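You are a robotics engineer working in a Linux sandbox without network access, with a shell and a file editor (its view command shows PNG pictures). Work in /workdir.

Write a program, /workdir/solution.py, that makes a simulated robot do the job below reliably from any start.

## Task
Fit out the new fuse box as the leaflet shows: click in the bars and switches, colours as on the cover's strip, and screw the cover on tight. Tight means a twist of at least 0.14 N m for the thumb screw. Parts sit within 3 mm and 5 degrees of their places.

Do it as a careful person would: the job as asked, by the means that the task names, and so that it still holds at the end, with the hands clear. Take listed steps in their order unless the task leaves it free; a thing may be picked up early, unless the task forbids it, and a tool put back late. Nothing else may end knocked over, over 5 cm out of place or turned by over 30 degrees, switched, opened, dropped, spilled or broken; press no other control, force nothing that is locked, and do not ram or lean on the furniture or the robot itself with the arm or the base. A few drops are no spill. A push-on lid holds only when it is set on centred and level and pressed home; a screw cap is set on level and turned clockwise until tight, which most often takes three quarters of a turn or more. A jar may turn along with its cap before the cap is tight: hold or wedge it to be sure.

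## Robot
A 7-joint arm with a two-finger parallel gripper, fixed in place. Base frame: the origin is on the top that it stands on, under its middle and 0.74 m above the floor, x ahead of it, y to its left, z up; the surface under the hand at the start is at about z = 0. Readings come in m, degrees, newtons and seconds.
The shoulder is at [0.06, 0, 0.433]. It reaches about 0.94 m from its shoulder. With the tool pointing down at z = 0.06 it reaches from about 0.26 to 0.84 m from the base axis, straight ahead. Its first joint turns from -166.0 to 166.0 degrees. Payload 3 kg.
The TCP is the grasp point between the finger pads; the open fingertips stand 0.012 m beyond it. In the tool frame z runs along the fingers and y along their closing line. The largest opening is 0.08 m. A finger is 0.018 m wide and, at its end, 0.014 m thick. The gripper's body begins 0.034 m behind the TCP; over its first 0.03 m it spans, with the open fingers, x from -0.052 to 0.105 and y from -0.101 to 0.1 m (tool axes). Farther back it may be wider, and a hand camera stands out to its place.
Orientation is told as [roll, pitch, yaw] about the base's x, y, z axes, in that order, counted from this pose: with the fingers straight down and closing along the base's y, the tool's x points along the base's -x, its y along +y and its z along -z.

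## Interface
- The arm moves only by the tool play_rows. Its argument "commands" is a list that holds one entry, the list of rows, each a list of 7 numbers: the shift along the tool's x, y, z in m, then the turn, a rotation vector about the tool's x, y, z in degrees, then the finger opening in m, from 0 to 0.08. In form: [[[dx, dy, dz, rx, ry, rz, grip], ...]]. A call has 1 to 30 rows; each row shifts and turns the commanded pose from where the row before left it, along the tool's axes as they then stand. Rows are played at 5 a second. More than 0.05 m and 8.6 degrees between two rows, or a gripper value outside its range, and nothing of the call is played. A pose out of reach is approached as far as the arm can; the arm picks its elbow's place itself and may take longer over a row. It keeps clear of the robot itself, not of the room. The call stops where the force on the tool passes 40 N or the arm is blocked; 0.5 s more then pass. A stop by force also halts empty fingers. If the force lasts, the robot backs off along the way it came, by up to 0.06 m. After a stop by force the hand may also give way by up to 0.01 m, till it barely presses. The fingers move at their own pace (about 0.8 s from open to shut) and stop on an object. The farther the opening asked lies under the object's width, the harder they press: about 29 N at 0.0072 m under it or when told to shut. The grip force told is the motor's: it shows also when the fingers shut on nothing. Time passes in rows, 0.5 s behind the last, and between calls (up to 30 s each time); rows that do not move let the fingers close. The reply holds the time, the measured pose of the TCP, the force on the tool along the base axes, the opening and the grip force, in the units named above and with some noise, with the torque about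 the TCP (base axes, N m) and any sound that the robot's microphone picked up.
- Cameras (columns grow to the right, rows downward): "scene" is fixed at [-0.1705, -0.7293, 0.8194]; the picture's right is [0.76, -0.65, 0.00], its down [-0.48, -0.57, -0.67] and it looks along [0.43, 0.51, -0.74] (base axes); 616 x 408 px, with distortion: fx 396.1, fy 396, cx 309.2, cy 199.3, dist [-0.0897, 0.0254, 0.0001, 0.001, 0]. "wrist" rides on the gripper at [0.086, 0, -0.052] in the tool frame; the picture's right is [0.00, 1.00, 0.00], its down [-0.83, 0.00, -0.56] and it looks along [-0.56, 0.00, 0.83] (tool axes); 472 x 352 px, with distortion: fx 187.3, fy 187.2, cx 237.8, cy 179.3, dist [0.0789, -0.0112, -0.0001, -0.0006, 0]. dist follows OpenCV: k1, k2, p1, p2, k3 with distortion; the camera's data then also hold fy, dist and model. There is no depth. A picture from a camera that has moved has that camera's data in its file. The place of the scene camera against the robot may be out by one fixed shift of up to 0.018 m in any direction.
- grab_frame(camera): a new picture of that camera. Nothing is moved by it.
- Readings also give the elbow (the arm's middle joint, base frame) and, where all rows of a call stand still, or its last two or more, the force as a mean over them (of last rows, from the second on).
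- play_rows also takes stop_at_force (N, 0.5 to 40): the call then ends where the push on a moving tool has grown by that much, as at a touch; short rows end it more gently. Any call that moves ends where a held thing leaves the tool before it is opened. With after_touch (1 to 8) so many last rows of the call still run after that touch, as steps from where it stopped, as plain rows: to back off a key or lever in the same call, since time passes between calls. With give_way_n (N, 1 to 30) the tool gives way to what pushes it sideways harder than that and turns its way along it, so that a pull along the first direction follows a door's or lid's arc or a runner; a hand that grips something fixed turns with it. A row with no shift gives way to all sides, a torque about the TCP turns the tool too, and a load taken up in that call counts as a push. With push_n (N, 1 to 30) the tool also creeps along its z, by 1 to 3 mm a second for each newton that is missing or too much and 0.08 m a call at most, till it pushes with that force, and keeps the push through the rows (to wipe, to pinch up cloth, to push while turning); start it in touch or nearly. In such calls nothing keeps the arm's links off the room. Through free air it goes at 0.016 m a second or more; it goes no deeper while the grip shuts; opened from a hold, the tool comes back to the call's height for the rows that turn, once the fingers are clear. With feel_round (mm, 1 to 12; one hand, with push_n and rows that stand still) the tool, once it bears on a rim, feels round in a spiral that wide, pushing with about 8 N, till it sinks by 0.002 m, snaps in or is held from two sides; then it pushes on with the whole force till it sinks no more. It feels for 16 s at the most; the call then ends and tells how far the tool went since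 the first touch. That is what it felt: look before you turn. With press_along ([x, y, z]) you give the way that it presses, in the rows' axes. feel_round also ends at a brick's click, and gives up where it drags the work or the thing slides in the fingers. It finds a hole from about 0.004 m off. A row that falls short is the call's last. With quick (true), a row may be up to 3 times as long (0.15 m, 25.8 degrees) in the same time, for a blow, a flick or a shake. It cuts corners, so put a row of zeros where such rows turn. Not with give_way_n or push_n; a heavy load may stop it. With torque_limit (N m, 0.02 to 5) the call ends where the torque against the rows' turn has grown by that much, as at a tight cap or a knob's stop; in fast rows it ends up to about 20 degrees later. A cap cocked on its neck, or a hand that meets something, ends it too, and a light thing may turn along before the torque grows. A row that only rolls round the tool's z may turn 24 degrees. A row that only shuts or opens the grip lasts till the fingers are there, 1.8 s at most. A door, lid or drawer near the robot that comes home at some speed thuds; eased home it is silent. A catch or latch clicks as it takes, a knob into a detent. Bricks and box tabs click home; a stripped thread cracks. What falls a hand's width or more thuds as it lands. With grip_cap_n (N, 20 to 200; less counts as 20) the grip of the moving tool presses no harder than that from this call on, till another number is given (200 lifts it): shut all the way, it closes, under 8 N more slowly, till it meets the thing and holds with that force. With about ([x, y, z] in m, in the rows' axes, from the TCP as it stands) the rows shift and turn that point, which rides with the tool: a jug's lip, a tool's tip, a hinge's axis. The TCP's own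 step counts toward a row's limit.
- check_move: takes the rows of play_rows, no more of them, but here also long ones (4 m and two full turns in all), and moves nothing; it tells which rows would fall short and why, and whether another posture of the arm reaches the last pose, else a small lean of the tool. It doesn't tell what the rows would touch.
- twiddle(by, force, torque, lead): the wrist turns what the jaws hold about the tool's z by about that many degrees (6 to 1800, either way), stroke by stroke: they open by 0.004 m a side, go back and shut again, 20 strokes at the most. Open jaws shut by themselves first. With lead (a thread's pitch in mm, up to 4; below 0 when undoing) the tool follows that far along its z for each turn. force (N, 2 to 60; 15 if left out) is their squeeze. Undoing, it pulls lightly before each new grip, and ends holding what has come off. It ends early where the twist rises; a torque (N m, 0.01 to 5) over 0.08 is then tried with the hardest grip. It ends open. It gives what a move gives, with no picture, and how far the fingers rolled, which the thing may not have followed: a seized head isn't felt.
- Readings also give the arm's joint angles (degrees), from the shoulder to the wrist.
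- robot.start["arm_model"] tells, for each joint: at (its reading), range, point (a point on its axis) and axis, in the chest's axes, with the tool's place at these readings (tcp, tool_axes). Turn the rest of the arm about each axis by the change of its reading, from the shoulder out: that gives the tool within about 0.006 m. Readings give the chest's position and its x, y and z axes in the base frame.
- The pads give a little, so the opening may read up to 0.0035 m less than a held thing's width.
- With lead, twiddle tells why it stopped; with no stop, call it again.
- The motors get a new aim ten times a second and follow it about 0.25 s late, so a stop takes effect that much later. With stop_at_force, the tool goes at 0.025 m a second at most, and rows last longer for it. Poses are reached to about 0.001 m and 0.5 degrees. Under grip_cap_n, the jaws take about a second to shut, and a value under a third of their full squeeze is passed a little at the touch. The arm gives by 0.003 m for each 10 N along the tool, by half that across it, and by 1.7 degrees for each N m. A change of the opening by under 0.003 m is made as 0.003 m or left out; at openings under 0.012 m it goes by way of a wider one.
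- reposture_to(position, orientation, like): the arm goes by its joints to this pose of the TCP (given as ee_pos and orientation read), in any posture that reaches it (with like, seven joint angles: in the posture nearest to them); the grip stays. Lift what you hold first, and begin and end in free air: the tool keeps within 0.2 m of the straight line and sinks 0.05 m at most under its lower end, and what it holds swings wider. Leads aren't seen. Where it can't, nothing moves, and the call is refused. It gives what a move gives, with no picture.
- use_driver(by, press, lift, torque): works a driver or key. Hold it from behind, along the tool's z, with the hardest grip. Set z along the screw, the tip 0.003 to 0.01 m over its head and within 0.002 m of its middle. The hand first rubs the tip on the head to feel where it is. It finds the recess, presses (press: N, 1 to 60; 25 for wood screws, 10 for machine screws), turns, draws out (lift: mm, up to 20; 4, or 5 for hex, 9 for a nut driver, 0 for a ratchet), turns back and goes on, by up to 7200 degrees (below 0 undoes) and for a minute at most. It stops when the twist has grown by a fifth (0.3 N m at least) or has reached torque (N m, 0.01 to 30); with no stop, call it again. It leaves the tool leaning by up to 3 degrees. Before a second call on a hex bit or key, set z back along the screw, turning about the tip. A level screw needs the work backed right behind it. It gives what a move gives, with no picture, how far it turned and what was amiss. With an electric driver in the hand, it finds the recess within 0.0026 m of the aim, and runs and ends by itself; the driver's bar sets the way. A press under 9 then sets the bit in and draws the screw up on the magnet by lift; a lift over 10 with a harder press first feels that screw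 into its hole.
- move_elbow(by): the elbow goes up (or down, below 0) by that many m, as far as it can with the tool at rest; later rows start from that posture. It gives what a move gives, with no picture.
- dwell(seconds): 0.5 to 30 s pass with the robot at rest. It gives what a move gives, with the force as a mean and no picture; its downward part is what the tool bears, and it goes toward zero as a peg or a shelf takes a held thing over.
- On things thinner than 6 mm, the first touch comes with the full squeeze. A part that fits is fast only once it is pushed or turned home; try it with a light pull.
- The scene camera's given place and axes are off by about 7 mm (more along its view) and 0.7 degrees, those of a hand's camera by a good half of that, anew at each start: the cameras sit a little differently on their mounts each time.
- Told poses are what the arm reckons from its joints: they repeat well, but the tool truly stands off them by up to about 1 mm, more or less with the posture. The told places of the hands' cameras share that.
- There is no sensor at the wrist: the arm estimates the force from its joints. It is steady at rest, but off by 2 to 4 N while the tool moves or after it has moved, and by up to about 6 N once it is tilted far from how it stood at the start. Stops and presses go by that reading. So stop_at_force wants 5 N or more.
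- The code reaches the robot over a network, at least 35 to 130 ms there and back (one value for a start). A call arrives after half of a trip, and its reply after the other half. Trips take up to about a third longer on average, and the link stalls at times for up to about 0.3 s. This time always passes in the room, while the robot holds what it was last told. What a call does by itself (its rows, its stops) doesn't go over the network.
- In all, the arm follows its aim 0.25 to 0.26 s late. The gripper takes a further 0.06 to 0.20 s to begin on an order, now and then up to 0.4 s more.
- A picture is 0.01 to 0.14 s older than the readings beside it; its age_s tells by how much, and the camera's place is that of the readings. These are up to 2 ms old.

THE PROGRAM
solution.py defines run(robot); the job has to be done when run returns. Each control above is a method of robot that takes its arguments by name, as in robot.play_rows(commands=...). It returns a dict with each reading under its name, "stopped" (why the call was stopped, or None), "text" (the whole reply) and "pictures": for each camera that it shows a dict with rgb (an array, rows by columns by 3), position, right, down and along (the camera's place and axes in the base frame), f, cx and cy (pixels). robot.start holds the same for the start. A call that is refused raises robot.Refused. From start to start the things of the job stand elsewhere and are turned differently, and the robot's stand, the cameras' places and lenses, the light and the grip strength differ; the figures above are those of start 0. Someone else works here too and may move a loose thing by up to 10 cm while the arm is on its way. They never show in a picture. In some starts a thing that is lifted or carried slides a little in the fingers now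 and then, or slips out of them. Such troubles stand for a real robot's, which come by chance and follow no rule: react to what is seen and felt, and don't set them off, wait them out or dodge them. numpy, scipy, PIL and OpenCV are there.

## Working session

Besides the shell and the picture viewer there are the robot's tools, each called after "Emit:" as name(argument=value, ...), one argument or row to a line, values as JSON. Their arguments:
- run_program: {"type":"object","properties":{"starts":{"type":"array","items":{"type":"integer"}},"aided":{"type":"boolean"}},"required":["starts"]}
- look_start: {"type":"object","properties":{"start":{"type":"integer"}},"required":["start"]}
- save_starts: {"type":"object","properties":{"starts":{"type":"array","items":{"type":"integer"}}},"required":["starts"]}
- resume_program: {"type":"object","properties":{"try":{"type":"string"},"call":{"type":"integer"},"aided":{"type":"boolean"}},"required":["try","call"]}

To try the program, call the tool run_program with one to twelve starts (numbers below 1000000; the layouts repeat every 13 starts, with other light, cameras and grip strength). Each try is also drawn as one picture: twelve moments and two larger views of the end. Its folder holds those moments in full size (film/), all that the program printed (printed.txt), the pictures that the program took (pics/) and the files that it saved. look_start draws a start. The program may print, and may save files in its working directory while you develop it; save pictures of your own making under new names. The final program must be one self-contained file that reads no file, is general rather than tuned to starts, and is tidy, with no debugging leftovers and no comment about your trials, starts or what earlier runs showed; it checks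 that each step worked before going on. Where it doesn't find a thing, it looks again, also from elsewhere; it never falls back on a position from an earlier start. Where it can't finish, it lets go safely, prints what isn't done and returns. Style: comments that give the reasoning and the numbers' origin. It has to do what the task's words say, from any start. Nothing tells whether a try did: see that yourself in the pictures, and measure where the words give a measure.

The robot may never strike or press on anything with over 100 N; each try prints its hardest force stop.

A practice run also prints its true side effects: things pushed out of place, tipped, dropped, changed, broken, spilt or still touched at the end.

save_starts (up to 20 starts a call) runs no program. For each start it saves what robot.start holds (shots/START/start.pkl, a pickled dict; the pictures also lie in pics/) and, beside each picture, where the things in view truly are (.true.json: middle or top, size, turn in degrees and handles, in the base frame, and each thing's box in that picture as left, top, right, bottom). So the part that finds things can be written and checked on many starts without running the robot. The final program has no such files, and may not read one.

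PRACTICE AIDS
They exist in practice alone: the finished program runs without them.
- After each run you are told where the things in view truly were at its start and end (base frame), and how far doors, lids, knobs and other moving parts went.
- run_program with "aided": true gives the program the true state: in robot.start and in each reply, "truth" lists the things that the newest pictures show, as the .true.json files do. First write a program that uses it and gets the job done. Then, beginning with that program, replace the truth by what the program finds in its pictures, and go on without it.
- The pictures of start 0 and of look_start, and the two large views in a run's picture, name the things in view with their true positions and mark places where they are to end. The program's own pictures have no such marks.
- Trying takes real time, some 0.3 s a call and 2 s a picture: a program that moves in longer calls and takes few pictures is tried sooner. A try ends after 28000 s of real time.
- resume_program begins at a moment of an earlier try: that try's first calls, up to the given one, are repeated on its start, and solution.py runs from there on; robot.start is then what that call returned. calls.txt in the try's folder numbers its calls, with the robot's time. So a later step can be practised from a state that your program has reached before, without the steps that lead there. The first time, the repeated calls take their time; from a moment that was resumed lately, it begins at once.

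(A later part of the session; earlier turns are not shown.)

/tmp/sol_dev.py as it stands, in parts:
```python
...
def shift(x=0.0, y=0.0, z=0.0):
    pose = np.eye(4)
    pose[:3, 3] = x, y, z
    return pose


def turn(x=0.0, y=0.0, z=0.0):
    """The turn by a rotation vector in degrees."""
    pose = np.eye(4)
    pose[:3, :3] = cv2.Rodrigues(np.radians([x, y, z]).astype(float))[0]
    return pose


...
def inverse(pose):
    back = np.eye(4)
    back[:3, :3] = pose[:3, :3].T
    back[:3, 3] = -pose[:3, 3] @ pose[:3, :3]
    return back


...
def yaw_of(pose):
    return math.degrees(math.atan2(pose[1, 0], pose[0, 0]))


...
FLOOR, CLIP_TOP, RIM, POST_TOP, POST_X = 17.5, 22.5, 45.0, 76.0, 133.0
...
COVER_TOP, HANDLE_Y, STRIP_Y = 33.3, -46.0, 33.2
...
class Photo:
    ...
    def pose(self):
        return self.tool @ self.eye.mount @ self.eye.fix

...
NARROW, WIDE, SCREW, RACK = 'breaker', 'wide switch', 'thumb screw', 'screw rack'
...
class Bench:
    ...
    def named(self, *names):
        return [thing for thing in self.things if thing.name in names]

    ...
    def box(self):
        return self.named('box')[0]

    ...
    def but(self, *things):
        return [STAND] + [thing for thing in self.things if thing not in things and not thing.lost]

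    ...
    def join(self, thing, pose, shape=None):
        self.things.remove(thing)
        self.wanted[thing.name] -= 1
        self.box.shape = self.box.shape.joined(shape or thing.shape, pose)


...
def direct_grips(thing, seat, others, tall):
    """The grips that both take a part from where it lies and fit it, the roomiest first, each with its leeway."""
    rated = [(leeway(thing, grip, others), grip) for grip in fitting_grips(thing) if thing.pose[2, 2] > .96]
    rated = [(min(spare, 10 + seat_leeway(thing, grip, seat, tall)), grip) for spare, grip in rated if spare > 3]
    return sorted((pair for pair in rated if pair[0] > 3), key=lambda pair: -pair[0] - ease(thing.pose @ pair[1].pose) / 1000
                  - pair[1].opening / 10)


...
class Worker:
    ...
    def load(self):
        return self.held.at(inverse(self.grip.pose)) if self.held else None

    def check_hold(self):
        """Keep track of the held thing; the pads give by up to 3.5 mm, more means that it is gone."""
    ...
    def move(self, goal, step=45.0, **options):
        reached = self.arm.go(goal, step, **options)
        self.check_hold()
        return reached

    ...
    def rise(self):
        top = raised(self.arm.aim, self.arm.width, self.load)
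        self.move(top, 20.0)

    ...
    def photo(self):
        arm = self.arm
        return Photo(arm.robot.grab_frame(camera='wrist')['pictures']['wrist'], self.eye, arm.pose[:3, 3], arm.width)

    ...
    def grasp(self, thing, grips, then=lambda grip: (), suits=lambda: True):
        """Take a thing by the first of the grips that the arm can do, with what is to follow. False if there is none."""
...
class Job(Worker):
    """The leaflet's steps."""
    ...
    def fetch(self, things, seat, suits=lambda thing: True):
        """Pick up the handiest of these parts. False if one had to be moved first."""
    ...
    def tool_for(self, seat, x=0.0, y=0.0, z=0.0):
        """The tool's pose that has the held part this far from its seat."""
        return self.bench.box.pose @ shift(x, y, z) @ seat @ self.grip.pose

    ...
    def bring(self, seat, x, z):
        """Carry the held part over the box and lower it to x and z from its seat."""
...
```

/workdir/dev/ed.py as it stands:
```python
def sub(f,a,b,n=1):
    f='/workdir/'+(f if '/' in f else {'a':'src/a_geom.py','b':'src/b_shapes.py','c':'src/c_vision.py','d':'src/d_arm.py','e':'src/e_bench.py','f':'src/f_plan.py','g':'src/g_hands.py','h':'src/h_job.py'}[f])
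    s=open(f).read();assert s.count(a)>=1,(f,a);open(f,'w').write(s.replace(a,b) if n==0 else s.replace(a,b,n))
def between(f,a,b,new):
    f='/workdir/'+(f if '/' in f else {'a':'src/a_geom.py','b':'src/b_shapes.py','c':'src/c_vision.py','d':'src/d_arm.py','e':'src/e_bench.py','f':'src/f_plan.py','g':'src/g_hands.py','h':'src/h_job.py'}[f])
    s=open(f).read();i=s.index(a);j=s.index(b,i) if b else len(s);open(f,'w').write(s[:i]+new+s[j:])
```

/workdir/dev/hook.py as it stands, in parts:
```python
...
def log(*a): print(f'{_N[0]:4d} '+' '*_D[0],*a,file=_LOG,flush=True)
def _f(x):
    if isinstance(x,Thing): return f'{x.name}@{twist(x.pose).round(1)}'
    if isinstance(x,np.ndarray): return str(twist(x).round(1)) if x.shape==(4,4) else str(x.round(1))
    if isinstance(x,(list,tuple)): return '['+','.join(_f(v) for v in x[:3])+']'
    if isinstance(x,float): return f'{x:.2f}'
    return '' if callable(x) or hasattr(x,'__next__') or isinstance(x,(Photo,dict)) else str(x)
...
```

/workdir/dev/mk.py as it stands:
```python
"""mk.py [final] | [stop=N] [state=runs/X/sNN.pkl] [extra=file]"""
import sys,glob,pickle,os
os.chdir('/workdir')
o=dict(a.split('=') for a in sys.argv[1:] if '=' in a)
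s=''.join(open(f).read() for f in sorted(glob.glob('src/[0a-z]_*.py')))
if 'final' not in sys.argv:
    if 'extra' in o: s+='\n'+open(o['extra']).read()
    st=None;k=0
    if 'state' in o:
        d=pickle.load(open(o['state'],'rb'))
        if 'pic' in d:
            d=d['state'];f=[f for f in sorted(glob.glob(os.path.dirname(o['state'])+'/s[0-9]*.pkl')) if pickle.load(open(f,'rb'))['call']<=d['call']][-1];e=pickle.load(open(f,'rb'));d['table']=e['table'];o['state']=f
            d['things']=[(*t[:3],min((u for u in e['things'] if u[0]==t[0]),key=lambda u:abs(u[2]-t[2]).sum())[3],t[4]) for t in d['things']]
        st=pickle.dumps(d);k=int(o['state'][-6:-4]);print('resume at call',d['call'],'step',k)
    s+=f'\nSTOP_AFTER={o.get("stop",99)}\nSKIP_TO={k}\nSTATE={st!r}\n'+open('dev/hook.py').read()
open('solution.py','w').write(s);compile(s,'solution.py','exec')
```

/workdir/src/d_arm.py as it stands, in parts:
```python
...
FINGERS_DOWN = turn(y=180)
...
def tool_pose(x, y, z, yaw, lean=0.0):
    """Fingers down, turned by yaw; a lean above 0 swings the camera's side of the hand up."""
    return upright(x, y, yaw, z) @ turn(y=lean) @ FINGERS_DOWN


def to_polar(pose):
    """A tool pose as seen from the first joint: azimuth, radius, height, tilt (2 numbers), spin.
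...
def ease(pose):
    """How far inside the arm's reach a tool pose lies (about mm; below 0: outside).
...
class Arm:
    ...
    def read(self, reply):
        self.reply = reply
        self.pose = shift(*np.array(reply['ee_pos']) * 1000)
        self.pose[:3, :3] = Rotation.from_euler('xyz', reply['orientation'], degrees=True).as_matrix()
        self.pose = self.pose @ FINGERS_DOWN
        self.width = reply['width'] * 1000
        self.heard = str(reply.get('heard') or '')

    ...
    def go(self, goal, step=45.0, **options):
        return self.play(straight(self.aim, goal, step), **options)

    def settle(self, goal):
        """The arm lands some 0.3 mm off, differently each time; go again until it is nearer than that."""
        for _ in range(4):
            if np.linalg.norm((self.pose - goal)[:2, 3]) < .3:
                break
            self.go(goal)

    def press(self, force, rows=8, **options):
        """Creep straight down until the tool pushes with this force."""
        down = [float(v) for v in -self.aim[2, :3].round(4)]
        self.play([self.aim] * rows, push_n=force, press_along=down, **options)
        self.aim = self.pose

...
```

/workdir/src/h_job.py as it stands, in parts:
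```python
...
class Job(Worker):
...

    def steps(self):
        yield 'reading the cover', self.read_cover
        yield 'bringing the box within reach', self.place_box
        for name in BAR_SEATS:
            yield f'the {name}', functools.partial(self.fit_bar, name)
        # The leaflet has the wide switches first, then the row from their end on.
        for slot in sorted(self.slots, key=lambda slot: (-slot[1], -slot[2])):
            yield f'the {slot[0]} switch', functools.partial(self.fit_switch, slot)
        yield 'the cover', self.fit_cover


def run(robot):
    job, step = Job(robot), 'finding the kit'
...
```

```bash
cd /workdir && cat > dev/e9.py <<'EOF'
def _steps(self):
    def exp():
        s=self.bench.named(SCREW)[0];b=self.bench
        seat=b.box.pose@shift(133,0,76)
        g=direct_grips(s,seat,b.but(s),b.tall)
        log([(round(a),to_polar(s.pose@x.pose)[5].round()) for a,x in g])
        g=sorted(g,key=lambda p:abs(to_polar(s.pose@p[1].pose)[5]-45))
        self.grasp(s,[x for _,x in g])
        for by in (30,60,70,100,130,200,360):
            t=self.arm.reply['clock'];r=self.arm.robot.twiddle(by=by,force=15);log(by,round(r['clock']-t,1),r['text'].replace('\n',' | ')[:900]);self.arm.read(r)
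        self.arm.aim=self.arm.pose;self.held=None
        return True
    yield 'a',self.read_cover
    yield 'x',exp
Job.steps=_steps
EOF
python dev/mk.py state=runs/015_start12/s02.pkl extra=dev/e9.py
```

```text
resume at call 49 step 2
```

Emit:
resume_program(
  try="015_start12",
  call=49,
)

```text
start 12: the program ran to its end; ended at 236 s after 14 calls; force stops 0; side effects: none; picture: runs/020_start12/film.png
truly, at the start (base frame, m): back box middle [0.345, 0.247, 0.038], turned 4.0 degrees; front cover middle [-0.03, 0.273, 0.025], turned -6.0 degrees; busbar middle [0.336, 0.425, 0.012], turned -15.0 degrees; earth bar middle [0.199, 0.415, 0.015], turned 19.0 degrees; neutral bar middle [0.033, 0.426, 0.015], turned 10.0 degrees; mains isolator middle [0.589, 0.214, 0.035], turned -16.0 degrees; trip unit middle [0.587, 0.318, 0.035], turned -10.0 degrees; black circuit breaker middle [0.684, 0.34, 0.035], turned 1.0 degrees; blue circuit breaker middle [0.59, 0.086, 0.035], turned -18.0 degrees; blue circuit breaker middle [0.819, 0.39, 0.035], turned -19.0 degrees; black circuit breaker middle [0.69, 0.109, 0.035], turned 7.0 degrees; yellow circuit breaker middle [0.645, 0.339, 0.035], turned -3.0 degrees; blue circuit breaker middle [0.797, 0.195, 0.035], turned 31.0 degrees; orange circuit breaker middle [0.724, 0.318, 0.035], turned -8.0 degrees; green circuit breaker middle [0.704, 0.219, 0.035], turned -13.0 degrees; thumb screw middle [0.481, 0.437, 0.023], turned -23.0 degrees
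truly, at the end (base frame, m): back box middle [0.345, 0.247, 0.038], turned 4.0 degrees; front cover middle [-0.03, 0.273, 0.025], turned -6.0 degrees; busbar middle [0.336, 0.425, 0.012], turned -15.0 degrees; earth bar middle [0.199, 0.415, 0.015], turned 19.0 degrees; neutral bar middle [0.033, 0.426, 0.015], turned 10.0 degrees; mains isolator middle [0.589, 0.214, 0.035], turned -16.0 degrees; trip unit middle [0.587, 0.318, 0.035], turned -10.0 degrees; black circuit breaker middle [0.684, 0.34, 0.035], turned 1.0 degrees; blue circuit breaker middle [0.59, 0.086, 0.035], turned -18.0 degrees; blue circuit breaker middle [0.819, 0.39, 0.035], turned -19.0 degrees; black circuit breaker middle [0.69, 0.109, 0.035], turned 7.0 degrees; yellow circuit breaker middle [0.645, 0.339, 0.035], turned -3.0 degrees; blue circuit breaker middle [0.797, 0.195, 0.035], turned 31.0 degrees; orange circuit breaker middle [0.724, 0.318, 0.035], turned -8.0 degrees; green circuit breaker middle [0.704, 0.219, 0.035], turned -13.0 degrees; thumb screw middle [0.478, 0.437, 0.023], turned -25.0 degrees
```

```bash
cd /workdir && dev/lg 020 700 | grep -v '=== step\|> twiddle' | sed -E 's/joint angles[^|]*\| elbow[^|]*\| chest[^|]*\| chest[^|]*\|//' | head -30
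```

```text
 50 [(20, np.float64(115.0)), (20, np.float64(-65.0)), (20, np.float64(25.0)), (20, np.float64(-95.0)), (20, np.float64(115.0)), (20, np.float64(-65.0)), (20, np.float64(25.0)), (20, np.float64(-95.0)), (13, np.float64(-35.0)), (13, np.float64(145.0)), (13, np.float64(-35.0)), (13, np.float64(145.0)), (12, np.float64(-5.0)), (12, np.float64(175.0)), (12, np.float64(-5.0)), (12, np.float64(175.0)), (7, np.float64(85.0)), (7, np.float64(55.0)), (7, np.float64(85.0)), (7, np.float64(55.0))]
 50 grasp thumb screw@[526.3 417.2 8 0 0 156.6] [[[0 0 32 90 155.9 0 ],21.40,37.40],[[0 0 32 90 155.9 0 ],21.40,28],[[0 0 32 127.3 127.3 0 ],21.40,37.40]]
 53 refresh box True [(1.0, 90)] moved [-0.8 -1 0 0 0 -0.1]
 55 > {'saf': 9} [526.1 416.2 39.2] F [0.4, 1.0, 1.4] w 37.0 
 56 grip [0.3 -0.2 31.3 0.1 -0.1 -60.1] w 20.5 q [49.4, 52.9, -7.1, 102.4, 13.3, 25.7, -63.5]
 57 30 5.1 clock: 143.3 | ee_pos: [0.5262, 0.416, 0.0393] | orientation: [0.3, -0.2, 66.7] | ft_force: [-1.6, 0.6, 0.4] | mean force: [-1.16, 0.3, 0.53] | ft_torque: [-0.02, -0.16, -0.13] | width: 0.0327 | grasp_force: 0.1 |  fingers rolled: 30.0 | strokes: 1
 58 60 6.4 clock: 149.7 | ee_pos: [0.5265, 0.416, 0.0396] | orientation: [0.2, 0.0, 6.6] | ft_force: [-0.1, -1.1, 1.3] | mean force: [-0.11, -0.71, 0.89] | ft_torque: [0.13, 0.02, -0.02] | width: 0.0327 | grasp_force: 0.0 |  fingers rolled: 60.0 | strokes: 1
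 59 70 7.4 clock: 157.1 | ee_pos: [0.5259, 0.4161, 0.0395] | orientation: [0.1, 0.2, -63.3] | ft_force: [0.6, 1.3, -0.3] | mean force: [0.45, 0.8, 0.14] | ft_torque: [-0.06, 0.05, -0.05] | width: 0.0327 | grasp_force: 0.0 |  fingers rolled: 70.0 | strokes: 2
 60 100 20.6 clock: 177.7 | ee_pos: [0.5256, 0.4162, 0.0394] | orientation: [0.4, 0.6, -43.3] | ft_force: [-0.1, 0.1, 0.9] | mean force: [-0.1, 0.07, 0.89] | ft_torque: [0.03, 0.09, -0.05] | width: 0.0327 | grasp_force: 0.0 |  fingers rolled: 100.0 | strokes: 3
 61 130 14.6 clock: 192.3 | ee_pos: [0.5252, 0.4159, 0.0395] | orientation: [0.4, 0.4, -53.2] | ft_force: [-0.4, -0.7, 1.3] | mean force: [-0.37, -0.53, 1.1] | ft_torque: [0.17, 0.06, 0.01] | width: 0.0327 | grasp_force: 0.1 |  fingers rolled: 130.0 | strokes: 2
 62 200 16.7 clock: 209.0 | ee_pos: [0.524, 0.4162, 0.04] | orientation: [0.3, 0.4, -73.5] | ft_force: [0.4, -1.2, 1.1] | mean force: [0.41, -1.24, 1.13] | ft_torque: [0.18, -0.03, -0.02] | width: 0.0323 | grasp_force: 0.1 |  fingers rolled: 200.0 | strokes: 2
 63 360 27.5 clock: 236.5 | ee_pos: [0.5236, 0.4158, 0.0404] | orientation: [0.1, 0.4, -74.0] | ft_force: [0.1, 0.8, 0.5] | mean force: [0.17, 0.84, 0.58] | ft_torque: [-0.04, 0.03, 0.07] | width: 0.0323 | grasp_force: 0.0 |  fingers rolled: 360.0 | strokes: 3
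 63 END photos 1 cpu 1 clock 236.5
```

```bash
cd /workdir/dev && python - <<'EOF'
from ed import *
sub('h','''    def steps(self):''','''    def fit_screw(self, x):
        bench, arm, seat = self.bench, self.arm, shift(x, 0, RIM + COVER_TOP)
        if not self.fetch(bench.named(SCREW), seat):
            return False
        # The fingers clear the switches' noses only within 30 degrees of the box's y axis.
        yaw = max((0, 180), key=lambda yaw: min(ease(bench.box.pose @ tool_pose(x, 0, 120, yaw + end)) for end in (-30, 30)))
        seat = seat @ turn(z=yaw + 30 - yaw_of(self.grip.pose @ FINGERS_DOWN))
        self.bring(seat, 0, 5)
        self.move(self.tool_for(seat, z=2))
        arm.settle(self.tool_for(seat, z=2))
        arm.press(5, feel_round=3)
        self.check_hold()
        log('tip', _f(inverse(bench.box.pose) @ self.held.pose))
        start = inverse(bench.box.pose) @ arm.pose
        thing, self.held = self.held, None
        for stroke in range(100):
            arm.read(arm.robot.twiddle(by=60, force=15, torque=.2, lead=1))
            arm.aim, arm.grip = arm.pose, 32.0
            if arm.reply['stopped'] or 'tight' in arm.reply['text']:
                break
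            start[2, 3] = max(92, start[2, 3] - 1 / 6)
            arm.go(bench.box.pose @ start)
            if stroke % 12 == 0:
                self.photo()
        self.photo()
        bench.join(thing, shift(x, 0, 59.3))
        self.rise()
        return True

    def steps(self):''')
sub('h',"""        yield 'the cover', self.fit_cover
""","""        yield 'the cover', self.fit_cover
        for x in (-POST_X, POST_X):
            yield 'a thumb screw', functools.partial(self.fit_screw, x)
""")
EOF
cd ..; python dev/mk.py
```

```text
(no output)
```

Emit:
run_program(
  starts=[25,15,14,13],
)

```text
start 25: the program ran to its end; ended at 739 s after 396 calls; force stops 0; side effects: none; picture: runs/021_start25/film.png
truly, at the start (base frame, m): back box middle [0.345, 0.247, 0.038], turned 4.0 degrees; front cover middle [-0.03, 0.273, 0.025], turned -6.0 degrees; busbar middle [0.336, 0.425, 0.012], turned -15.0 degrees; earth bar middle [0.199, 0.415, 0.015], turned 19.0 degrees; neutral bar middle [0.033, 0.426, 0.015], turned 10.0 degrees; mains isolator middle [0.589, 0.214, 0.035], turned -16.0 degrees; trip unit middle [0.587, 0.318, 0.035], turned -10.0 degrees; black circuit breaker middle [0.684, 0.34, 0.035], turned 1.0 degrees; blue circuit breaker middle [0.59, 0.086, 0.035], turned -18.0 degrees; blue circuit breaker middle [0.819, 0.39, 0.035], turned -19.0 degrees; black circuit breaker middle [0.69, 0.109, 0.035], turned 7.0 degrees; yellow circuit breaker middle [0.645, 0.34, 0.035], turned -3.0 degrees; blue circuit breaker middle [0.797, 0.196, 0.035], turned 31.0 degrees; orange circuit breaker middle [0.724, 0.318, 0.035], turned -8.0 degrees; green circuit breaker middle [0.704, 0.219, 0.035], turned -13.0 degrees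; thumb screw middle [0.481, 0.437, 0.023], turned -23.0 degrees
truly, at the end (base frame, m): back box middle [0.344, 0.247, 0.038], turned 4.0 degrees; front cover middle [-0.03, 0.273, 0.025], turned -6.0 degrees; busbar middle [0.328, 0.212, 0.03], turned 4.0 degrees; earth bar middle [0.28, 0.303, 0.033], turned 4.0 degrees; neutral bar middle [0.4, 0.311, 0.033], turned 3.0 degrees; mains isolator middle [0.433, 0.253, 0.066], turned 3.0 degrees; trip unit middle [0.398, 0.251, 0.066], turned 4.0 degrees; black circuit breaker middle [0.318, 0.246, 0.066], turned 4.0 degrees; blue circuit breaker middle [0.353, 0.248, 0.066], turned 4.0 degrees; blue circuit breaker middle [0.281, 0.244, 0.066], turned 4.0 degrees; black circuit breaker middle [0.371, 0.249, 0.066], turned 4.0 degrees; yellow circuit breaker middle [0.3, 0.245, 0.066], turned 4.0 degrees; blue circuit breaker middle [0.335, 0.247, 0.066], turned 4.0 degrees; orange circuit breaker middle [0.724, 0.318, 0.035], turned -8.0 degrees; green circuit breaker middle [0.704, 0.219, 0.035], turned -13.0 degrees; thumb screw middle [0.481, 0.437, 0.023], turned -23.0 degrees
Not done: the orange switch and all after it, because there is no way to move the breaker to a free spot.

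start 15: the program ran to its end; ended at 673 s after 398 calls; force stops 5, the hardest at 50 N; side effects: none; picture: runs/021_start15/film.png
truly, at the start (base frame, m): back box middle [0.536, 0.214, 0.038], turned -140.0 degrees; front cover middle [0.738, 0.525, 0.025], turned -114.0 degrees; busbar middle [0.663, 0.105, 0.012], turned -111.0 degrees; earth bar middle [0.776, 0.225, 0.015], turned -130.0 degrees; neutral bar middle [0.868, 0.227, 0.015], turned -134.0 degrees; mains isolator middle [0.362, 0.077, 0.035], turned -137.0 degrees; trip unit middle [0.435, -0.002, 0.035], turned -123.0 degrees; black circuit breaker middle [0.537, -0.122, 0.035], turned -162.0 degrees; blue circuit breaker middle [0.238, 0.093, 0.035], turned -118.0 degrees; blue circuit breaker middle [0.374, -0.249, 0.035], turned -110.0 degrees; black circuit breaker middle [0.277, -0.049, 0.035], turned -132.0 degrees; yellow circuit breaker middle [0.39, -0.099, 0.035], turned -144.0 degrees; blue circuit breaker middle [0.222, -0.124, 0.035], turned -105.0 degrees; orange circuit breaker middle [0.335, -0.135, 0.035], turned -139.0 degrees; green circuit breaker middle [0.323, -0.007, 0.035], turned -122.0 degrees; thumb screw middle [0.625, -0.032, 0.023], turned -140.0 degrees
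truly, at the end (base frame, m): back box middle [0.535, 0.213, 0.038], turned -140.0 degrees; front cover middle [0.738, 0.525, 0.025], turned -114.0 degrees; busbar middle [0.527, 0.25, 0.03], turned -140.0 degrees; earth bar middle [0.619, 0.205, 0.033], turned -140.0 degrees; neutral bar middle [0.527, 0.128, 0.033], turned -140.0 degrees; mains isolator middle [0.466, 0.155, 0.066], turned -139.0 degrees; trip unit middle [0.493, 0.178, 0.066], turned -140.0 degrees; black circuit breaker middle [0.514, 0.195, 0.066], turned -140.0 degrees; blue circuit breaker middle [0.327, 0.148, 0.035], turned -139.0 degrees; blue circuit breaker middle [0.528, 0.207, 0.066], turned -140.0 degrees; black circuit breaker middle [0.277, -0.049, 0.035], turned -132.0 degrees; yellow circuit breaker middle [0.39, -0.099, 0.035], turned -144.0 degrees; orange circuit breaker middle [0.335, -0.135, 0.035], turned -139.0 degrees; green circuit breaker middle [0.323, -0.007, 0.035], turned -122.0 degrees; thumb screw middle [0.625, -0.032, 0.023], turned -140.0 degrees; thumb screw middle [0.587, -0.064, 0.023], turned -140.0 degrees
Not done: the blue switch and all after it, because the breaker does not get to its place.

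start 14: the program ran to its end; ended at 494 s after 249 calls; force stops 2, the hardest at 40 N; side effects: fb neutral is still touched; picture: runs/021_start14/film.png
truly, at the start (base frame, m): back box middle [0.232, -0.077, 0.038], turned -91.0 degrees; front cover middle [0.18, 0.33, 0.025], turned -69.0 degrees; busbar middle [0.404, -0.108, 0.012], turned -86.0 degrees; earth bar middle [0.369, 0.19, 0.015], turned -126.0 degrees; neutral bar middle [0.375, 0.279, 0.015], turned -116.0 degrees; mains isolator middle [0.157, -0.307, 0.035], turned -89.0 degrees; trip unit middle [0.309, -0.297, 0.035], turned -102.0 degrees; black circuit breaker middle [0.441, -0.38, 0.035], turned -83.0 degrees; blue circuit breaker middle [0.207, -0.362, 0.035], turned -91.0 degrees; blue circuit breaker middle [0.388, -0.507, 0.035], turned -69.0 degrees; black circuit breaker middle [0.172, -0.446, 0.035], turned -82.0 degrees; yellow circuit breaker middle [0.331, -0.375, 0.035], turned -91.0 degrees; blue circuit breaker middle [0.222, -0.53, 0.035], turned -66.0 degrees; orange circuit breaker middle [0.293, -0.447, 0.035], turned -98.0 degrees; green circuit breaker middle [0.168, -0.4, 0.035], turned -85.0 degrees; thumb screw middle [0.457, -0.184, 0.023], turned -75.0 degrees
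truly, at the end (base frame, m): back box middle [0.362, 0.082, 0.038], turned -92.0 degrees; front cover middle [0.136, 0.441, 0.025], turned -69.0 degrees; busbar middle [0.554, -0.349, 0.012], turned -121.0 degrees; earth bar middle [0.488, 0.219, 0.015], turned -91.0 degrees; neutral bar middle [0.421, 0.031, 0.126], turned -91.0 degrees; mains isolator middle [0.157, -0.307, 0.035], turned -89.0 degrees; trip unit middle [0.309, -0.297, 0.035], turned -102.0 degrees; black circuit breaker middle [0.441, -0.38, 0.035], turned -83.0 degrees; blue circuit breaker middle [0.207, -0.362, 0.035], turned -91.0 degrees; blue circuit breaker middle [0.388, -0.507, 0.035], turned -69.0 degrees; black circuit breaker middle [0.172, -0.446, 0.035], turned -82.0 degrees; yellow circuit breaker middle [0.331, -0.375, 0.035], turned -91.0 degrees; blue circuit breaker middle [0.222, -0.53, 0.035], turned -66.0 degrees; orange circuit breaker middle [0.293, -0.447, 0.035], turned -98.0 degrees; green circuit breaker middle [0.168, -0.4, 0.035], turned -85.0 degrees; thumb screw middle [0.457, -0.184, 0.023], turned -75.0 degrees
Not done: the neutral bar and all after it, because something is in the way of the neutral bar.
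 File "solution.py", line 1423, in let_go
    if not any(self.put_down(placed) for placed in itertools.islice(spots, 10)):
           ~~~^^^^^^^^^^^^^^^^^^^^^^^^^^^^^^^^^^^^^^^^^^^^^^^^^^^^^^^^^^^^^^^^^
  File "solution.py", line 1423, in <genexpr>
    if not any(self.put_down(placed) for placed in itertools.islice(spots, 10)):
               ~~~~~~~~~~~~~^^^^^^^^
  File "solution.py", line 1744, in g
    r=f(self,*a,**k)
  File "solution.py", line 1410, in put_down
    raise Trouble(f'something is in the way of the {thing.name}')
<run_path>.Trouble: something is in the way of the neutral bar

start 13: the program ran to its end; ended at 237 s after 127 calls; force stops 0; side effects: fb busbar is still touched; picture: runs/021_start13/film.png
truly, at the start (base frame, m): back box middle [0.283, -0.075, 0.038], turned -92.0 degrees; front cover middle [0.204, 0.331, 0.025], turned -80.0 degrees; busbar middle [0.417, -0.097, 0.012], turned -86.0 degrees; earth bar middle [0.465, 0.087, 0.015], turned -67.0 degrees; neutral bar middle [0.354, 0.273, 0.015], turned -72.0 degrees; mains isolator middle [0.219, -0.296, 0.035], turned -86.0 degrees; trip unit middle [0.358, -0.303, 0.035], turned -90.0 degrees; black circuit breaker middle [0.359, -0.4, 0.035], turned -85.0 degrees; blue circuit breaker middle [0.103, -0.344, 0.035], turned -75.0 degrees; blue circuit breaker middle [0.289, -0.533, 0.035], turned -78.0 degrees; black circuit breaker middle [0.193, -0.444, 0.035], turned -85.0 degrees; yellow circuit breaker middle [0.355, -0.353, 0.035], turned -79.0 degrees; blue circuit breaker middle [0.168, -0.534, 0.035], turned -107.0 degrees; orange circuit breaker middle [0.438, -0.461, 0.035], turned -108.0 degrees; green circuit breaker middle [0.148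, -0.394, 0.035], turned -93.0 degrees; thumb screw middle [0.442, -0.237, 0.023], turned -85.0 degrees
truly, at the end (base frame, m): back box middle [0.283, -0.075, 0.038], turned -92.0 degrees; front cover middle [0.204, 0.331, 0.025], turned -80.0 degrees; busbar middle [0.504, -0.096, 0.119], turned -92.0 degrees; earth bar middle [0.465, 0.087, 0.015], turned -67.0 degrees; neutral bar middle [0.354, 0.273, 0.015], turned -72.0 degrees; mains isolator middle [0.219, -0.296, 0.035], turned -86.0 degrees; trip unit middle [0.358, -0.303, 0.035], turned -90.0 degrees; black circuit breaker middle [0.359, -0.4, 0.035], turned -85.0 degrees; blue circuit breaker middle [0.103, -0.344, 0.035], turned -75.0 degrees; blue circuit breaker middle [0.289, -0.533, 0.035], turned -78.0 degrees; black circuit breaker middle [0.193, -0.444, 0.035], turned -85.0 degrees; yellow circuit breaker middle [0.355, -0.353, 0.035], turned -79.0 degrees; blue circuit breaker middle [0.168, -0.534, 0.035], turned -107.0 degrees; orange circuit breaker middle [0.438, -0.461, 0.035], turned -108.0 degrees; green circuit breaker middle [0.148, -0.394, 0.035], turned -93.0 degrees; thumb screw middle [0.442, -0.237, 0.023], turned -85.0 degrees
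Not done: bringing the box within reach and all after it, because something is in the way of the busbar.
~^^
  File "solution.py", line 1423, in let_go
    if not any(self.put_down(placed) for placed in itertools.islice(spots, 10)):
           ~~~^^^^^^^^^^^^^^^^^^^^^^^^^^^^^^^^^^^^^^^^^^^^^^^^^^^^^^^^^^^^^^^^^
  File "solution.py", line 1423, in <genexpr>
    if not any(self.put_down(placed) for placed in itertools.islice(spots, 10)):
               ~~~~~~~~~~~~~^^^^^^^^
  File "solution.py", line 1744, in g
    r=f(self,*a,**k)
  File "solution.py", line 1410, in put_down
    raise Trouble(f'something is in the way of the {thing.name}')
<run_path>.Trouble: something is in the way of the busbar
```

```bash
cd /workdir; cat > dev/lq <<'EOF'
#!/bin/bash
# lq RUN [width]: only the unusual lines
/workdir/dev/lg $1 ${2:-150} | grep -v "^ *[0-9]* > {'saf': 9}.*w [0-9.]* $\|^ *[0-9]* bring\|^ *[0-9]* grasp \|^ *[0-9]* hold\|refresh box [TN]\|push_home\|^ *[0-9]* > {'push_n'.*\(w [0-9.]* \(HEARD snap \)\?$\|it sank\)\|refresh .* True.*moved \[[-0-9. ]* \(-\?17[5-9]\|-\?180\|-\?[0-4]\)\(\.[0-9]\)\? *\]\|^ *[0-9]* [a-z ]*@\|make_way\|fit_switch\|NO REACH\|> move_el"
EOF
chmod +x dev/lq; dev/lq 021_start25 | sed -n '8,200p' | grep -v 'grip \[\|=== step' | head -70
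```

```text
 66 place_box
 66 merit 25 box@[345 247.3 0 0 0 3.7]
 67 fit_bar neutral bar
 67 set_aside neutral bar@[33.2 425.7 0 0 0 9.1] [401 311 17.6 0 0 3.7] []
 73 put_down neutral bar@[33.2 425.7 0 0 0 63.7]
 81 fit_bar neutral bar
 98 clicked [61.1 59.9 16.1 0 -1.4 -1 ]
 101 fit_bar earth bar
 120 clicked [-62.5 59.3 16.4 -0.3 1.1 0.2]
 123 fit_bar busbar
 123 set_aside busbar@[336.3 426.1 0 0 0 -14.5] [329.5 213.2 17.6 0 0 4 ] []
 129 put_down busbar@[336.3 396.1 0 0 0 4 ]
 137 fit_bar busbar
 153 clicked [-19.1 -33.7 19.4 0 0.4 -0.2]
 174 clicked [90.6 0 30.5 0 -0.3 -0.4]
 195 clicked [54.8 -0.1 30.5 0 0 0 ]
 215 clicked [27 -0.1 30.7 -0.1 -0.1 0.1]
 235 clicked [8.9 0 30.4 0.1 0.2 0.3]
 256 clicked [-8.8 -0.1 30.1 0 0.1 0.2]
 276 clicked [-26.9 -0.3 30.5 0 0.1 0.2]
 282 TROUBLE the breaker is not as it seemed
 286 TROUBLE the breaker is not as it seemed
 305 NO CLICK [-44.9 0.3 33.4 0.1 0 -0.2]
 311 NO CLICK [-45.2 0.3 32.8 0 0 0.3]
 317 NO CLICK [-43.7 0 32.9 0 -0.1 -0.3]
 317 TROUBLE the yellow switch does not click in
 318 put_down breaker@[390.6 94.6 0.1 -0.1 0 3.6]
 342 clicked [-44.5 -0.1 30.8 0 -0.1 0.3]
 345 set_aside breaker@[818.7 390 0 0 0 -19.5] [281.2 243.3 30.6 0 0 3.8] []
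 351 put_down breaker@[698.7 330 0 0 0 3.8]
 357 SHORT [692.4 329.4 58.5 -4.5 130.2 1.9] [694.1 329 63 -4.6 129.7 2.1] [71.4, 83.0, -53.2, 98.7, -17.4, -22.1, 87.3] clock: 637.4 ee_pos: [0.6941,
 359 SHORT [694 328.9 166.8 -4.5 129.8 2.1] [691.8 329 162.4 -4.5 130.4 2 ] [72.1, 65.6, -53.0, 108.6, -24.9, -19.7, 81.2] clock: 640.1 ee_pos: [0.691
 364 refresh breaker False [(0.31, 217), (0.19, 209)] moved [0 0 0 0 0 0.]
 364 TROUBLE the breaker is not as it seemed
 365 find_again breaker@[698.7 330 0 0 0 3.8]
 385 clicked [-63.2 0.3 30.3 0 0.2 0.2]
 388 set_aside breaker@[-3.6 628.4 0 0 0 -167 ] [263.4 242.5 30.6 0 0 3.9] []
 388 TROUBLE there is no way to move the breaker to a free spot
 389 set_aside breaker@[-3.6 628.4 0 0 0 -167 ] [263.4 242.5 30.6 0 0 3.9] []
 389 TROUBLE there is no way to move the breaker to a free spot
 390 set_aside breaker@[-3.6 628.4 0 0 0 -167 ] [263.4 242.5 30.6 0 0 3.9] []
 390 TROUBLE there is no way to move the breaker to a free spot
 391 set_aside breaker@[-3.6 628.4 0 0 0 -167 ] [263.4 242.5 30.6 0 0 3.9] []
 391 TROUBLE there is no way to move the breaker to a free spot
 392 set_aside breaker@[-3.6 628.4 0 0 0 -167 ] [263.4 242.5 30.6 0 0 3.9] []
 392 TROUBLE there is no way to move the breaker to a free spot
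 393 set_aside breaker@[-3.6 628.4 0 0 0 -167 ] [263.4 242.5 30.6 0 0 3.9] []
 393 TROUBLE there is no way to move the breaker to a free spot
 394 set_aside breaker@[-3.6 628.4 0 0 0 -167 ] [263.4 242.5 30.6 0 0 3.9] []
 394 TROUBLE there is no way to move the breaker to a free spot
 395 set_aside breaker@[-3.6 628.4 0 0 0 -167 ] [263.4 242.5 30.6 0 0 3.9] []
 395 TROUBLE there is no way to move the breaker to a free spot
 396 END photos 70 cpu 189 clock 738.6
```

```bash
cd /workdir && dev/lg 021_start13 200 | sed -n '26,60p'
```

```text
 47 === step 1 clock 126.7 cpu 120
 48 read_cover
 49 > move_el {'by': 0.3} [38.2 -316.3 199.5] F [-0.2, 0.9, 1.8] w 0.0 orientation: [0.2, 0.0, 2.4] | ft_torque: [0.04, -0.03, -0.01] | joint angles: [-59.8, -7.2, -39.1, 170.3, -16.6, 16.1, -85.1] | 
 53 > move_el {'by': 0.3} [232.2 328.7 177.9] F [1.4, -0.9, 1.8] w 0.0 orientation: [0.2, 0.3, 62.4] | ft_torque: [0.18, 0.1, 0.12] | joint angles: [27.6, 7.0, 31.2, 160.4, -14.1, 14.4, 9.9] | out of 
 56 ['green', 'orange', 'blue', 'yellow', 'black', 'blue', 'blue', 'black', 'purple', 'red']
 56 === step 2 clock 139.8 cpu 120
 57 place_box
 57 make_way busbar@[417.5 -97.2 0 0 0 -86 ] [351.4 1.1 17.5 0 0 -92.1] [box@[283.1 -59.4 0 0 0 -92.1],box@[283.7 -44.4 0 0 0 -92.1],box@[284.2 -29.4 0 0 0 -92.1]]
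 57 set_aside busbar@[417.5 -97.2 0 0 0 -86 ] [351.4 1.1 17.5 0 0 -92.1] [box@[283.1 -59.4 0 0 0 -92.1],box@[283.7 -44.4 0 0 0 -92.1],box@[284.2 -29.4 0 0 0 -92.1]]
 57 grasp busbar@[417.5 -97.2 0 0 0 -86 ] [[[0 0 27 0 180 0.],1.20,15.20],[[0 0 27 180 0 0.],1.20,15.20],[[-0.3 0 27 179.8 0 7.9],1.20,15.20]] 
 58 > move_el {'by': 0.3} [244.4 333.3 177.7] F [-0.4, 1.0, 2.4] w 0.0 orientation: [0.1, 0.1, 152.4] | ft_torque: [-0.07, -0.02, 0.09] | joint angles: [8.4, 10.9, 46.1, 157.8, -28.9, 16.7, -70.6] | o
 62 refresh box True [(0.93, 301)] moved [0.5 -0.1 0 0 0 0 ]
 64 > {'saf': 9} [417.5 -97.6 26.6] F [1.2, -1.5, 3.2] w 15.0 
 65 grip [0 0.2 26.4 -0.2 -0.1 0.2] w 1.0 q [-15.8, 39.4, 4.4, 149.5, 18.8, -9.1, 54.9]
 65 put_down busbar@[507.5 -97.2 0 0 0 -92.1]
 68 hold [(0.68, 152), (0.86, 209), (0.76, 173), (0.65, 171), (0.72, 151)] [-1.5 -0.3 31.6 0.8 0 0.3]
 70 > {'saf': 9} [507.1 -96.1 110.8] F [1.6, 0.5, 1.3] w 1.0 STOP touch
 71 TROUBLE something is in the way of the busbar
 72 put_down busbar@[506.7 -97.9 0.3 0.1 -0.4 -92.4]
 75 hold [(0.88, 197), (0.86, 212), (0.85, 215), (0.68, 169), (0.85, 149)] [-1.2 -0.3 30.3 0.9 0.4 0.1]
 77 > {'saf': 9} [505.9 -96.5 106.8] F [1.5, -1.0, 0.1] w 1.0 STOP touch
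 78 TROUBLE something is in the way of the busbar
 79 put_down busbar@[505.7 -97.2 0.1 0.1 0 -92.2]
 82 hold [(0.71, 153), (0.8, 163), (0.73, 168), (0.66, 158), (0.77, 149)] [-1.4 -0.3 31.4 0.6 0.2 0.1]
 84 > {'saf': 9} [506.2 -95 105 ] F [-1.0, -2.9, 1.4] w 1.0 STOP touch
 85 TROUBLE something is in the way of the busbar
 86 put_down busbar@[505.9 -97.1 0.5 0.4 0.1 -92.1]
 89 hold [(0.63, 155), (0.76, 165), (0.78, 161), (0.61, 157), (0.7, 149)] [-2.1 -0.2 34.1 0.6 -0.8 0.3]
 91 > {'saf': 9} [505.2 -96.2 101.2] F [-0.8, -0.2, 0.4] w 1.0 STOP touch
 92 TROUBLE something is in the way of the busbar
 93 put_down busbar@[505.1 -97.9 0 0.1 -0.1 -92.3]
 96 hold [(0.8, 162), (0.76, 172), (0.73, 182), (0.71, 164), (0.8, 156)] [-1.4 -0.1 32.3 0.7 -1.8 0.3]
 98 > {'saf': 9} [504.8 -96.8 90 ] F [-2.0, -1.7, 3.9] w 1.0 STOP touch
 99 TROUBLE something is in the way of the busbar
 100 put_down busbar@[504.3 -98.6 0.2 -0.1 0.3 -92.2]
```

```bash
cd /workdir && for s in 13 14 25 15; do echo $s; dev/lg 021_start$s 200 | sed -n '2,26p' | grep -v 'breaker\|wide\|thumb\|bar'; done; dev/lg 021_start25 | sed -n '2,26p' | grep breaker; python -c "
import numpy as np
for n in (0,1,2,12): T=np.load(f'dev/leaf{n}.npy');print(n,T[:3,3].round(),np.degrees(np.arctan2(T[1,0],T[0,0])).round(1))"
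```

```text
13
 22 > move_el {'by': 0.3} [336.5 -105.9 193.1] F [-1.2, -1.6, 2.3] w 0.0 orientation: [0.3, 0.0, 71.5] | ft_torque: [0.19, -0.02, 0.09] | joint angles: [20.1, -9.2, -50.1, 173.0, -28.6, 15.0, -73.3] |
 26 > move_el {'by': 0.3} [342.3 -99.4 237.7] F [-0.1, 1.3, 1.1] w 0.0 orientation: [0.1, -0.1, 151.4] | ft_torque: [-0.09, -0.03, 0.12] | joint angles: [3.0, -20.7, -29.5, 173.4, -23.0, 26.8, -155.6]
 32 refresh leaflet True [(0.57, 297)] moved [4.6 0.4 -0.7 0 -0.1 0 ]
 32 complete [,,]
 47 fix [-5.1 -1.9 0.8 -0.3 0 0.3] cpu 120
 47 box@[282.5 -74.4 0 0 0 -92.1] 
 47 cover@[203.6 331.6 0 0 0 -80.5] 
 47 leaflet@[-130.3 -383.7 0 46.7 46.7 80.9] 
 47 screw rack@[443.7 -262 0 0 0 95.3] 
 47 === step 1 clock 126.7 cpu 120
14
 19 > move_el {'by': 0.3} [1.9 415.5 341 ] F [-1.0, 1.7, -1.4] w 0.0 orientation: [0.2, 24.9, 98.0] | ft_torque: [-0.3, 0.01, -0.22] | joint angles: [24.5, -1.7, 73.2, 130.5, 1.5, 74.9, -1.3] | out of
 31 refresh leaflet True [(0.98, 1355)] moved [2.5 -0.6 1.1 0 -0.3 -0.2]
 31 complete [,,]
 32 > move_el {'by': 0.3} [342.8 -99.2 220.2] F [-1.4, -0.7, -0.1] w 0.0 orientation: [-0.2, 0.3, -94.3] | ft_torque: [0.02, -0.26, 0.06] | joint angles: [-54.7, -17.7, 45.4, 172.4, 33.0, 24.0, 52.9] 
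 36 > move_el {'by': 0.3} [336.1 -124.1 199.8] F [-0.6, 1.7, 1.0] w 0.0 orientation: [0.3, 0.1, -24.3] | ft_torque: [-0.21, -0.08, -0.02] | joint angles: [-47.9, -8.8, 28.9, 172.9, 17.0, 15.5, -11.4] 
 46 > move_el {'by': 0.3} [298.6 185.3 200.3] F [-0.5, 0.5, -0.7] w 0.0 orientation: [0.0, -0.1, 37.8] | ft_torque: [-0.01, -0.12, 0.0] | joint angles: [-4.3, -11.3, 51.8, 172.1, 31.3, 17.2, -21.0] | 
 49 fix [-2.2 0 10.5 0.1 0.6 0 ] cpu 117
 49 box@[231.3 -76.9 0 0 0 -90.9] 
 49 cover@[179.7 330.4 0 0 0 -68.8] 
 49 leaflet@[529.9 -57.9 0 47.6 -45.3 -78.4] 
 49 screw rack@[462.9 -207.8 0 0 0 105.2] 
25
 19 > move_el {'by': 0.3} [203.6 -394.5 340.7] F [-0.7, -0.3, 1.6] w 0.0 orientation: [0.2, 24.9, -69.8] | ft_torque: [0.04, -0.18, -0.07] | joint angles: [5.5, -1.8, -75.3, 130.5, -1.3, 74.8, 1.1] | 
 23 > move_el {'by': 0.3} [352.5 237.1 192.2] F [-0.2, -0.5, 2.6] w 0.0 orientation: [0.3, 0.3, 130.9] | ft_torque: [0.07, -0.33, 0.13] | joint angles: [68.6, 3.7, -28.2, 160.1, 5.0, 17.0, -95.2] | ou
 27 > move_el {'by': 0.3} [374.1 265 237.7] F [1.1, -0.4, 1.6] w 0.0 orientation: [0.2, 0.0, -149.0] | ft_torque: [-0.09, -0.14, 0.01] | joint angles: [67.3, -1.2, -27.4, 154.4, -1.7, 26.7, -169.6] | 
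 33 complete [,,]
 40 > move_el {'by': 0.3} [379.1 6.7 199.5] F [0.0, 0.6, 2.2] w 0.0 orientation: [-0.3, 0.0, 97.5] | ft_torque: [-0.14, -0.14, 0.1] | joint angles: [31.3, -6.5, -34.3, 170.3, -14.0, 15.2, -86.8] | out
 58 fix [0 -2.1 -6.1 -0.1 0.7 0.7] cpu 120
 58 box@[345 247.3 0 0 0 3.7] 
 58 leaflet@[221.6 497.2 0 60 -0.8 -1.4] 
 58 cover@[-29 272.6 0 0 0 -5.5] 
 58 screw rack@[503.7 426.9 0 0 0 156.4] 
15
 19 > move_el {'by': 0.3} [204 -394.6 340.7] F [-0.6, 0.3, 0.2] w 0.0 orientation: [-0.1, 24.9, -70.0] | ft_torque: [0.01, 0.04, -0.07] | joint angles: [-18.1, -0.6, -51.8, 130.4, -0.5, 74.9, 0.5] | o
 31 refresh leaflet True [(0.92, 541)] moved [-4.4 -1.2 2 0 0.3 0.2]
 31 complete [,,]
 31 fix [3 1 1.9 0.2 -0.1 0 ] cpu 108
 31 box@[536 214.8 0 0.1 0 -139.5] 
 31 leaflet@[781.1 31.5 0 30.2 -67.7 -117.2] 
 31 cover@[738.2 526.6 0 0 0 -113.7] 
 31 screw rack@[606.2 -47.2 0 0 0 39.8] 
 31 === step 1 clock 69.0 cpu 108
 32 read_cover
 58 breaker@[820.9 390.4 0 0 0 -18.9] blue
 58 breaker@[590.7 86.4 0 0 0 -18.4] blue
 58 breaker@[690.5 109.3 0 0 0 6.8] black
 58 breaker@[703.8 218.6 0 0 0 -13.3] green
 58 breaker@[798.5 195.6 0 0 0 31.1] blue
 58 breaker@[-3.6 628.4 0 0 0 -167 ] black
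 58 breaker@[644.2 339.6 0 0 0 176.7] yellow
 58 breaker@[683.4 340.9 0 0 0 1 ] black
0 [ 511. -106.    3.] -88.6
1 [530. -56.   2.] -86.9
2 [780.  30.   3.] -132.2
12 [343. 527.   2.] -5.2
```

```bash
cd /workdir && dev/lq 021_start14 170 | sed -n '5,200p' | grep -v '=== step' | head -60
```

```text
 50 read_cover
 57 ['green', 'orange', 'blue', 'yellow', 'black', 'blue', 'blue', 'black', 'purple', 'red']
 58 place_box
 58 shift_cover cover@[179.5 330.4 0 0 0 -68.8] [354.5 121.2 45 0 0 -90.9] [box@[262.1 -27.3 0 0 0 -90.9],box@[292.9 22.2 0 0 0 -90.9],box@[323.7 71.7 0 0 0 -90.9]] [stan
 65 grip [-129.3 -10.4 28 0.3 0.1 89.8] w 41.1 q [78.4, 41.3, 0.7, 137.0, -14.7, 1.5, 72.6]
 66 > {'saf': 30} [79.7 558 28 ] F [0.4, 0.3, 0.2] w 41.1 
 71 set_aside busbar@[403.6 -107.9 0 0 0 -86.2] [320.8 139.7 17.6 0 0 -90.9] [box@[262.1 -27.3 0 0 0 -90.9],box@[292.9 22.2 0 0 0 -90.9],box@[323.7 71.7 0 0 0 -90.9]]
 78 grip [0.1 0.2 26.7 0.3 0.3 -179.9] w 1.0 q [-17.3, 39.1, 0.5, 151.8, 2.3, -11.1, -113.0]
 78 put_down busbar@[553.6 -347.9 0 0 0 -120.9]
 85 set_aside neutral bar@[374 279.1 0 0 0 -115.4] [413.5 60.2 17.5 0 0 -90.9] [box@[262.1 -27.3 0 0 0 -90.9],box@[292.9 22.2 0 0 0 -90.9],box@[323.7 71.7 0 0 0 -90.9]]
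 91 grip [-0.2 0.2 14.2 0.2 -0.2 179.9] w 12.0 q [50.4, 43.5, 0.4, 136.6, 49.8, -0.5, -63.1]
 91 put_down neutral bar@[374 339.1 0 0 0 -150.9]
 96 > {'saf': 9} [374.7 338.8 14.3] F [-1.1, 0.1, 0.3] w 12.0 STOP touch
 98 set_aside earth bar@[368.1 189.6 0 0 0 -126.6] [415.4 180.2 17.5 0 0 -90.9] [box@[262.1 -27.3 0 0 0 -90.9],box@[292.9 22.2 0 0 0 -90.9],box@[323.7 71.7 0 0 0 -90.9]]
 105 grip [-0.5 -0.1 15.1 0.3 -0.2 179.9] w 11.3 q [27.8, 42.5, 10.5, 147.7, 35.8, -12.3, -53.1]
 105 put_down earth bar@[488.1 219.6 0 0 0 -90.9]
 118 grip [-120.5 83.6 46.6 -0.2 -0.1 -180 ] w 2.9 q [-6.4, 38.8, 19.6, 166.0, 28.3, -25.7, -105.8]
 119 > {'saf': 30} [327.5 61.3 46.3] F [0.8, 6.5, 1.7] w 2.9 STOP touch
 124 merit -78 box@[242.2 -59.7 -0.4 0 0.1 -91 ]
 125 place_box
 132 grip [-118.8 83.9 46.1 0.1 -0.2 -180 ] w 2.9 q [97.5, 60.0, -48.7, 156.0, 115.9, 46.6, -146.6]
 133 > {'saf': 30} [448.1 213.7 43.5] F [-5.6, -5.6, 0.7] w 2.9 
 133 SHORT [449.9 216.5 45.7 126.3 -128.2 -0.1] [448.1 213.7 43.5 125.6 -128.7 0.1] [94.9, 63.6, -51.4, 131.5, 92.7, 44.5, -116.8] clock: 296.0 ee_pos: [0.4481, 0.2137, 0
 139 merit 25 box@[361.1 92.3 -2.4 -0.1 -0.2 -91.5]
 140 place_box
 140 merit 25 box@[361.1 92.3 -2.4 -0.1 -0.2 -91.5]
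 141 fit_bar neutral bar
 145 refresh box False [(0.21, 146)] moved [0 0 0 0 0 0.]
 148 grip [-1 0.2 23.5 -0.2 0.2 -179.9] w 11.1 q [43.8, 42.6, 0.8, 134.5, -13.8, 2.9, 29.0]
 160 > {'push_n': 8, 'feel_round': 2} [419.5 39.4 45.5] F [-1.5, 0.7, 8.6] w 11.1 orientation: [-0.1, 0.2, 88.1] | mean force: [-0.97, 0.75, 7.71] | ft_torque: [0.17, -0.
 163 NO CLICK [53.4 58.9 22.6 0.2 -0.1 -0.6]
 175 > {'push_n': 8, 'feel_round': 2} [420.2 35.3 43 ] F [0.2, -3.7, 10.1] w 11.2 orientation: [-0.7, 5.0, 89.1] | mean force: [-1.0, -0.33, 7.36] | ft_torque: [-0.01, -0
 178 NO CLICK [56.9 59 21.6 -0.2 -0.1 0.6]
 190 > {'push_n': 8, 'feel_round': 2} [419.9 31.5 42.6] F [-10.4, -6.8, 11.7] w 11.2 orientation: [0.1, 7.7, 88.4] | mean force: [-1.22, 0.24, 7.08] | ft_torque: [0.14, 0
 193 NO CLICK [59.9 59.2 21.9 -0.7 0.4 1.1]
 193 TROUBLE the neutral bar does not click in
 194 put_down neutral bar@[422.3 32.1 0.3 0.1 0.6 -91 ]
 199 > {'saf': 9} [423.6 33.8 59.1] F [-0.8, 0.6, 1.7] w 11.2 STOP touch
 200 TROUBLE something is in the way of the neutral bar
 201 put_down neutral bar@[422.9 32.2 0.5 0.4 0.7 -91.1]
 206 > {'saf': 9} [422.8 33 59.2] F [-0.4, 0.9, -1.1] w 11.2 STOP touch
 207 TROUBLE something is in the way of the neutral bar
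 208 put_down neutral bar@[422.8 31.6 0.5 0.5 0.7 -91.2]
 213 > {'saf': 9} [423.2 32.7 59.4] F [-1.5, 1.5, -1.3] w 11.2 STOP the force on the tool passed its limit at 40 N (the readings are from after the stop); the 
 214 TROUBLE something is in the way of the neutral bar
 215 put_down neutral bar@[422.4 31.2 0.6 0.7 0.8 -91.1]
 220 > {'saf': 9} [422.4 32.6 59.2] F [-1.1, 1.5, 0.4] w 11.2 STOP the force on the tool passed its limit at 40 N (the readings are from after the stop); the 
 221 TROUBLE something is in the way of the neutral bar
 222 put_down neutral bar@[421.8 30.9 0.7 0.7 0.8 -91.2]
 227 > {'saf': 9} [421.9 31.6 59 ] F [-1.3, 1.9, 0.0] w 11.2 STOP touch
 228 TROUBLE something is in the way of the neutral bar
 229 put_down neutral bar@[421.9 30.7 0.6 0.6 0.7 -91.2]
 234 > {'saf': 9} [422 32.4 59.1] F [-2.5, 0.7, 2.7] w 11.2 STOP touch
 235 TROUBLE something is in the way of the neutral bar
 236 put_down neutral bar@[421.9 30.6 0.6 0.6 0.6 -91.2]
 241 > {'saf': 9} [421.4 31.7 45.2] F [-1.9, 0.1, 0.1] w 11.2 STOP touch
 242 TROUBLE something is in the way of the neutral bar
 243 put_down neutral bar@[421.2 31 0.5 0.6 0.6 -91.2]
 248 > {'saf': 9} [421.2 32.5 43.9] F [-1.0, 0.5, 0.9] w 11.2 STOP touch
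 249 TROUBLE something is in the way of the neutral bar
```

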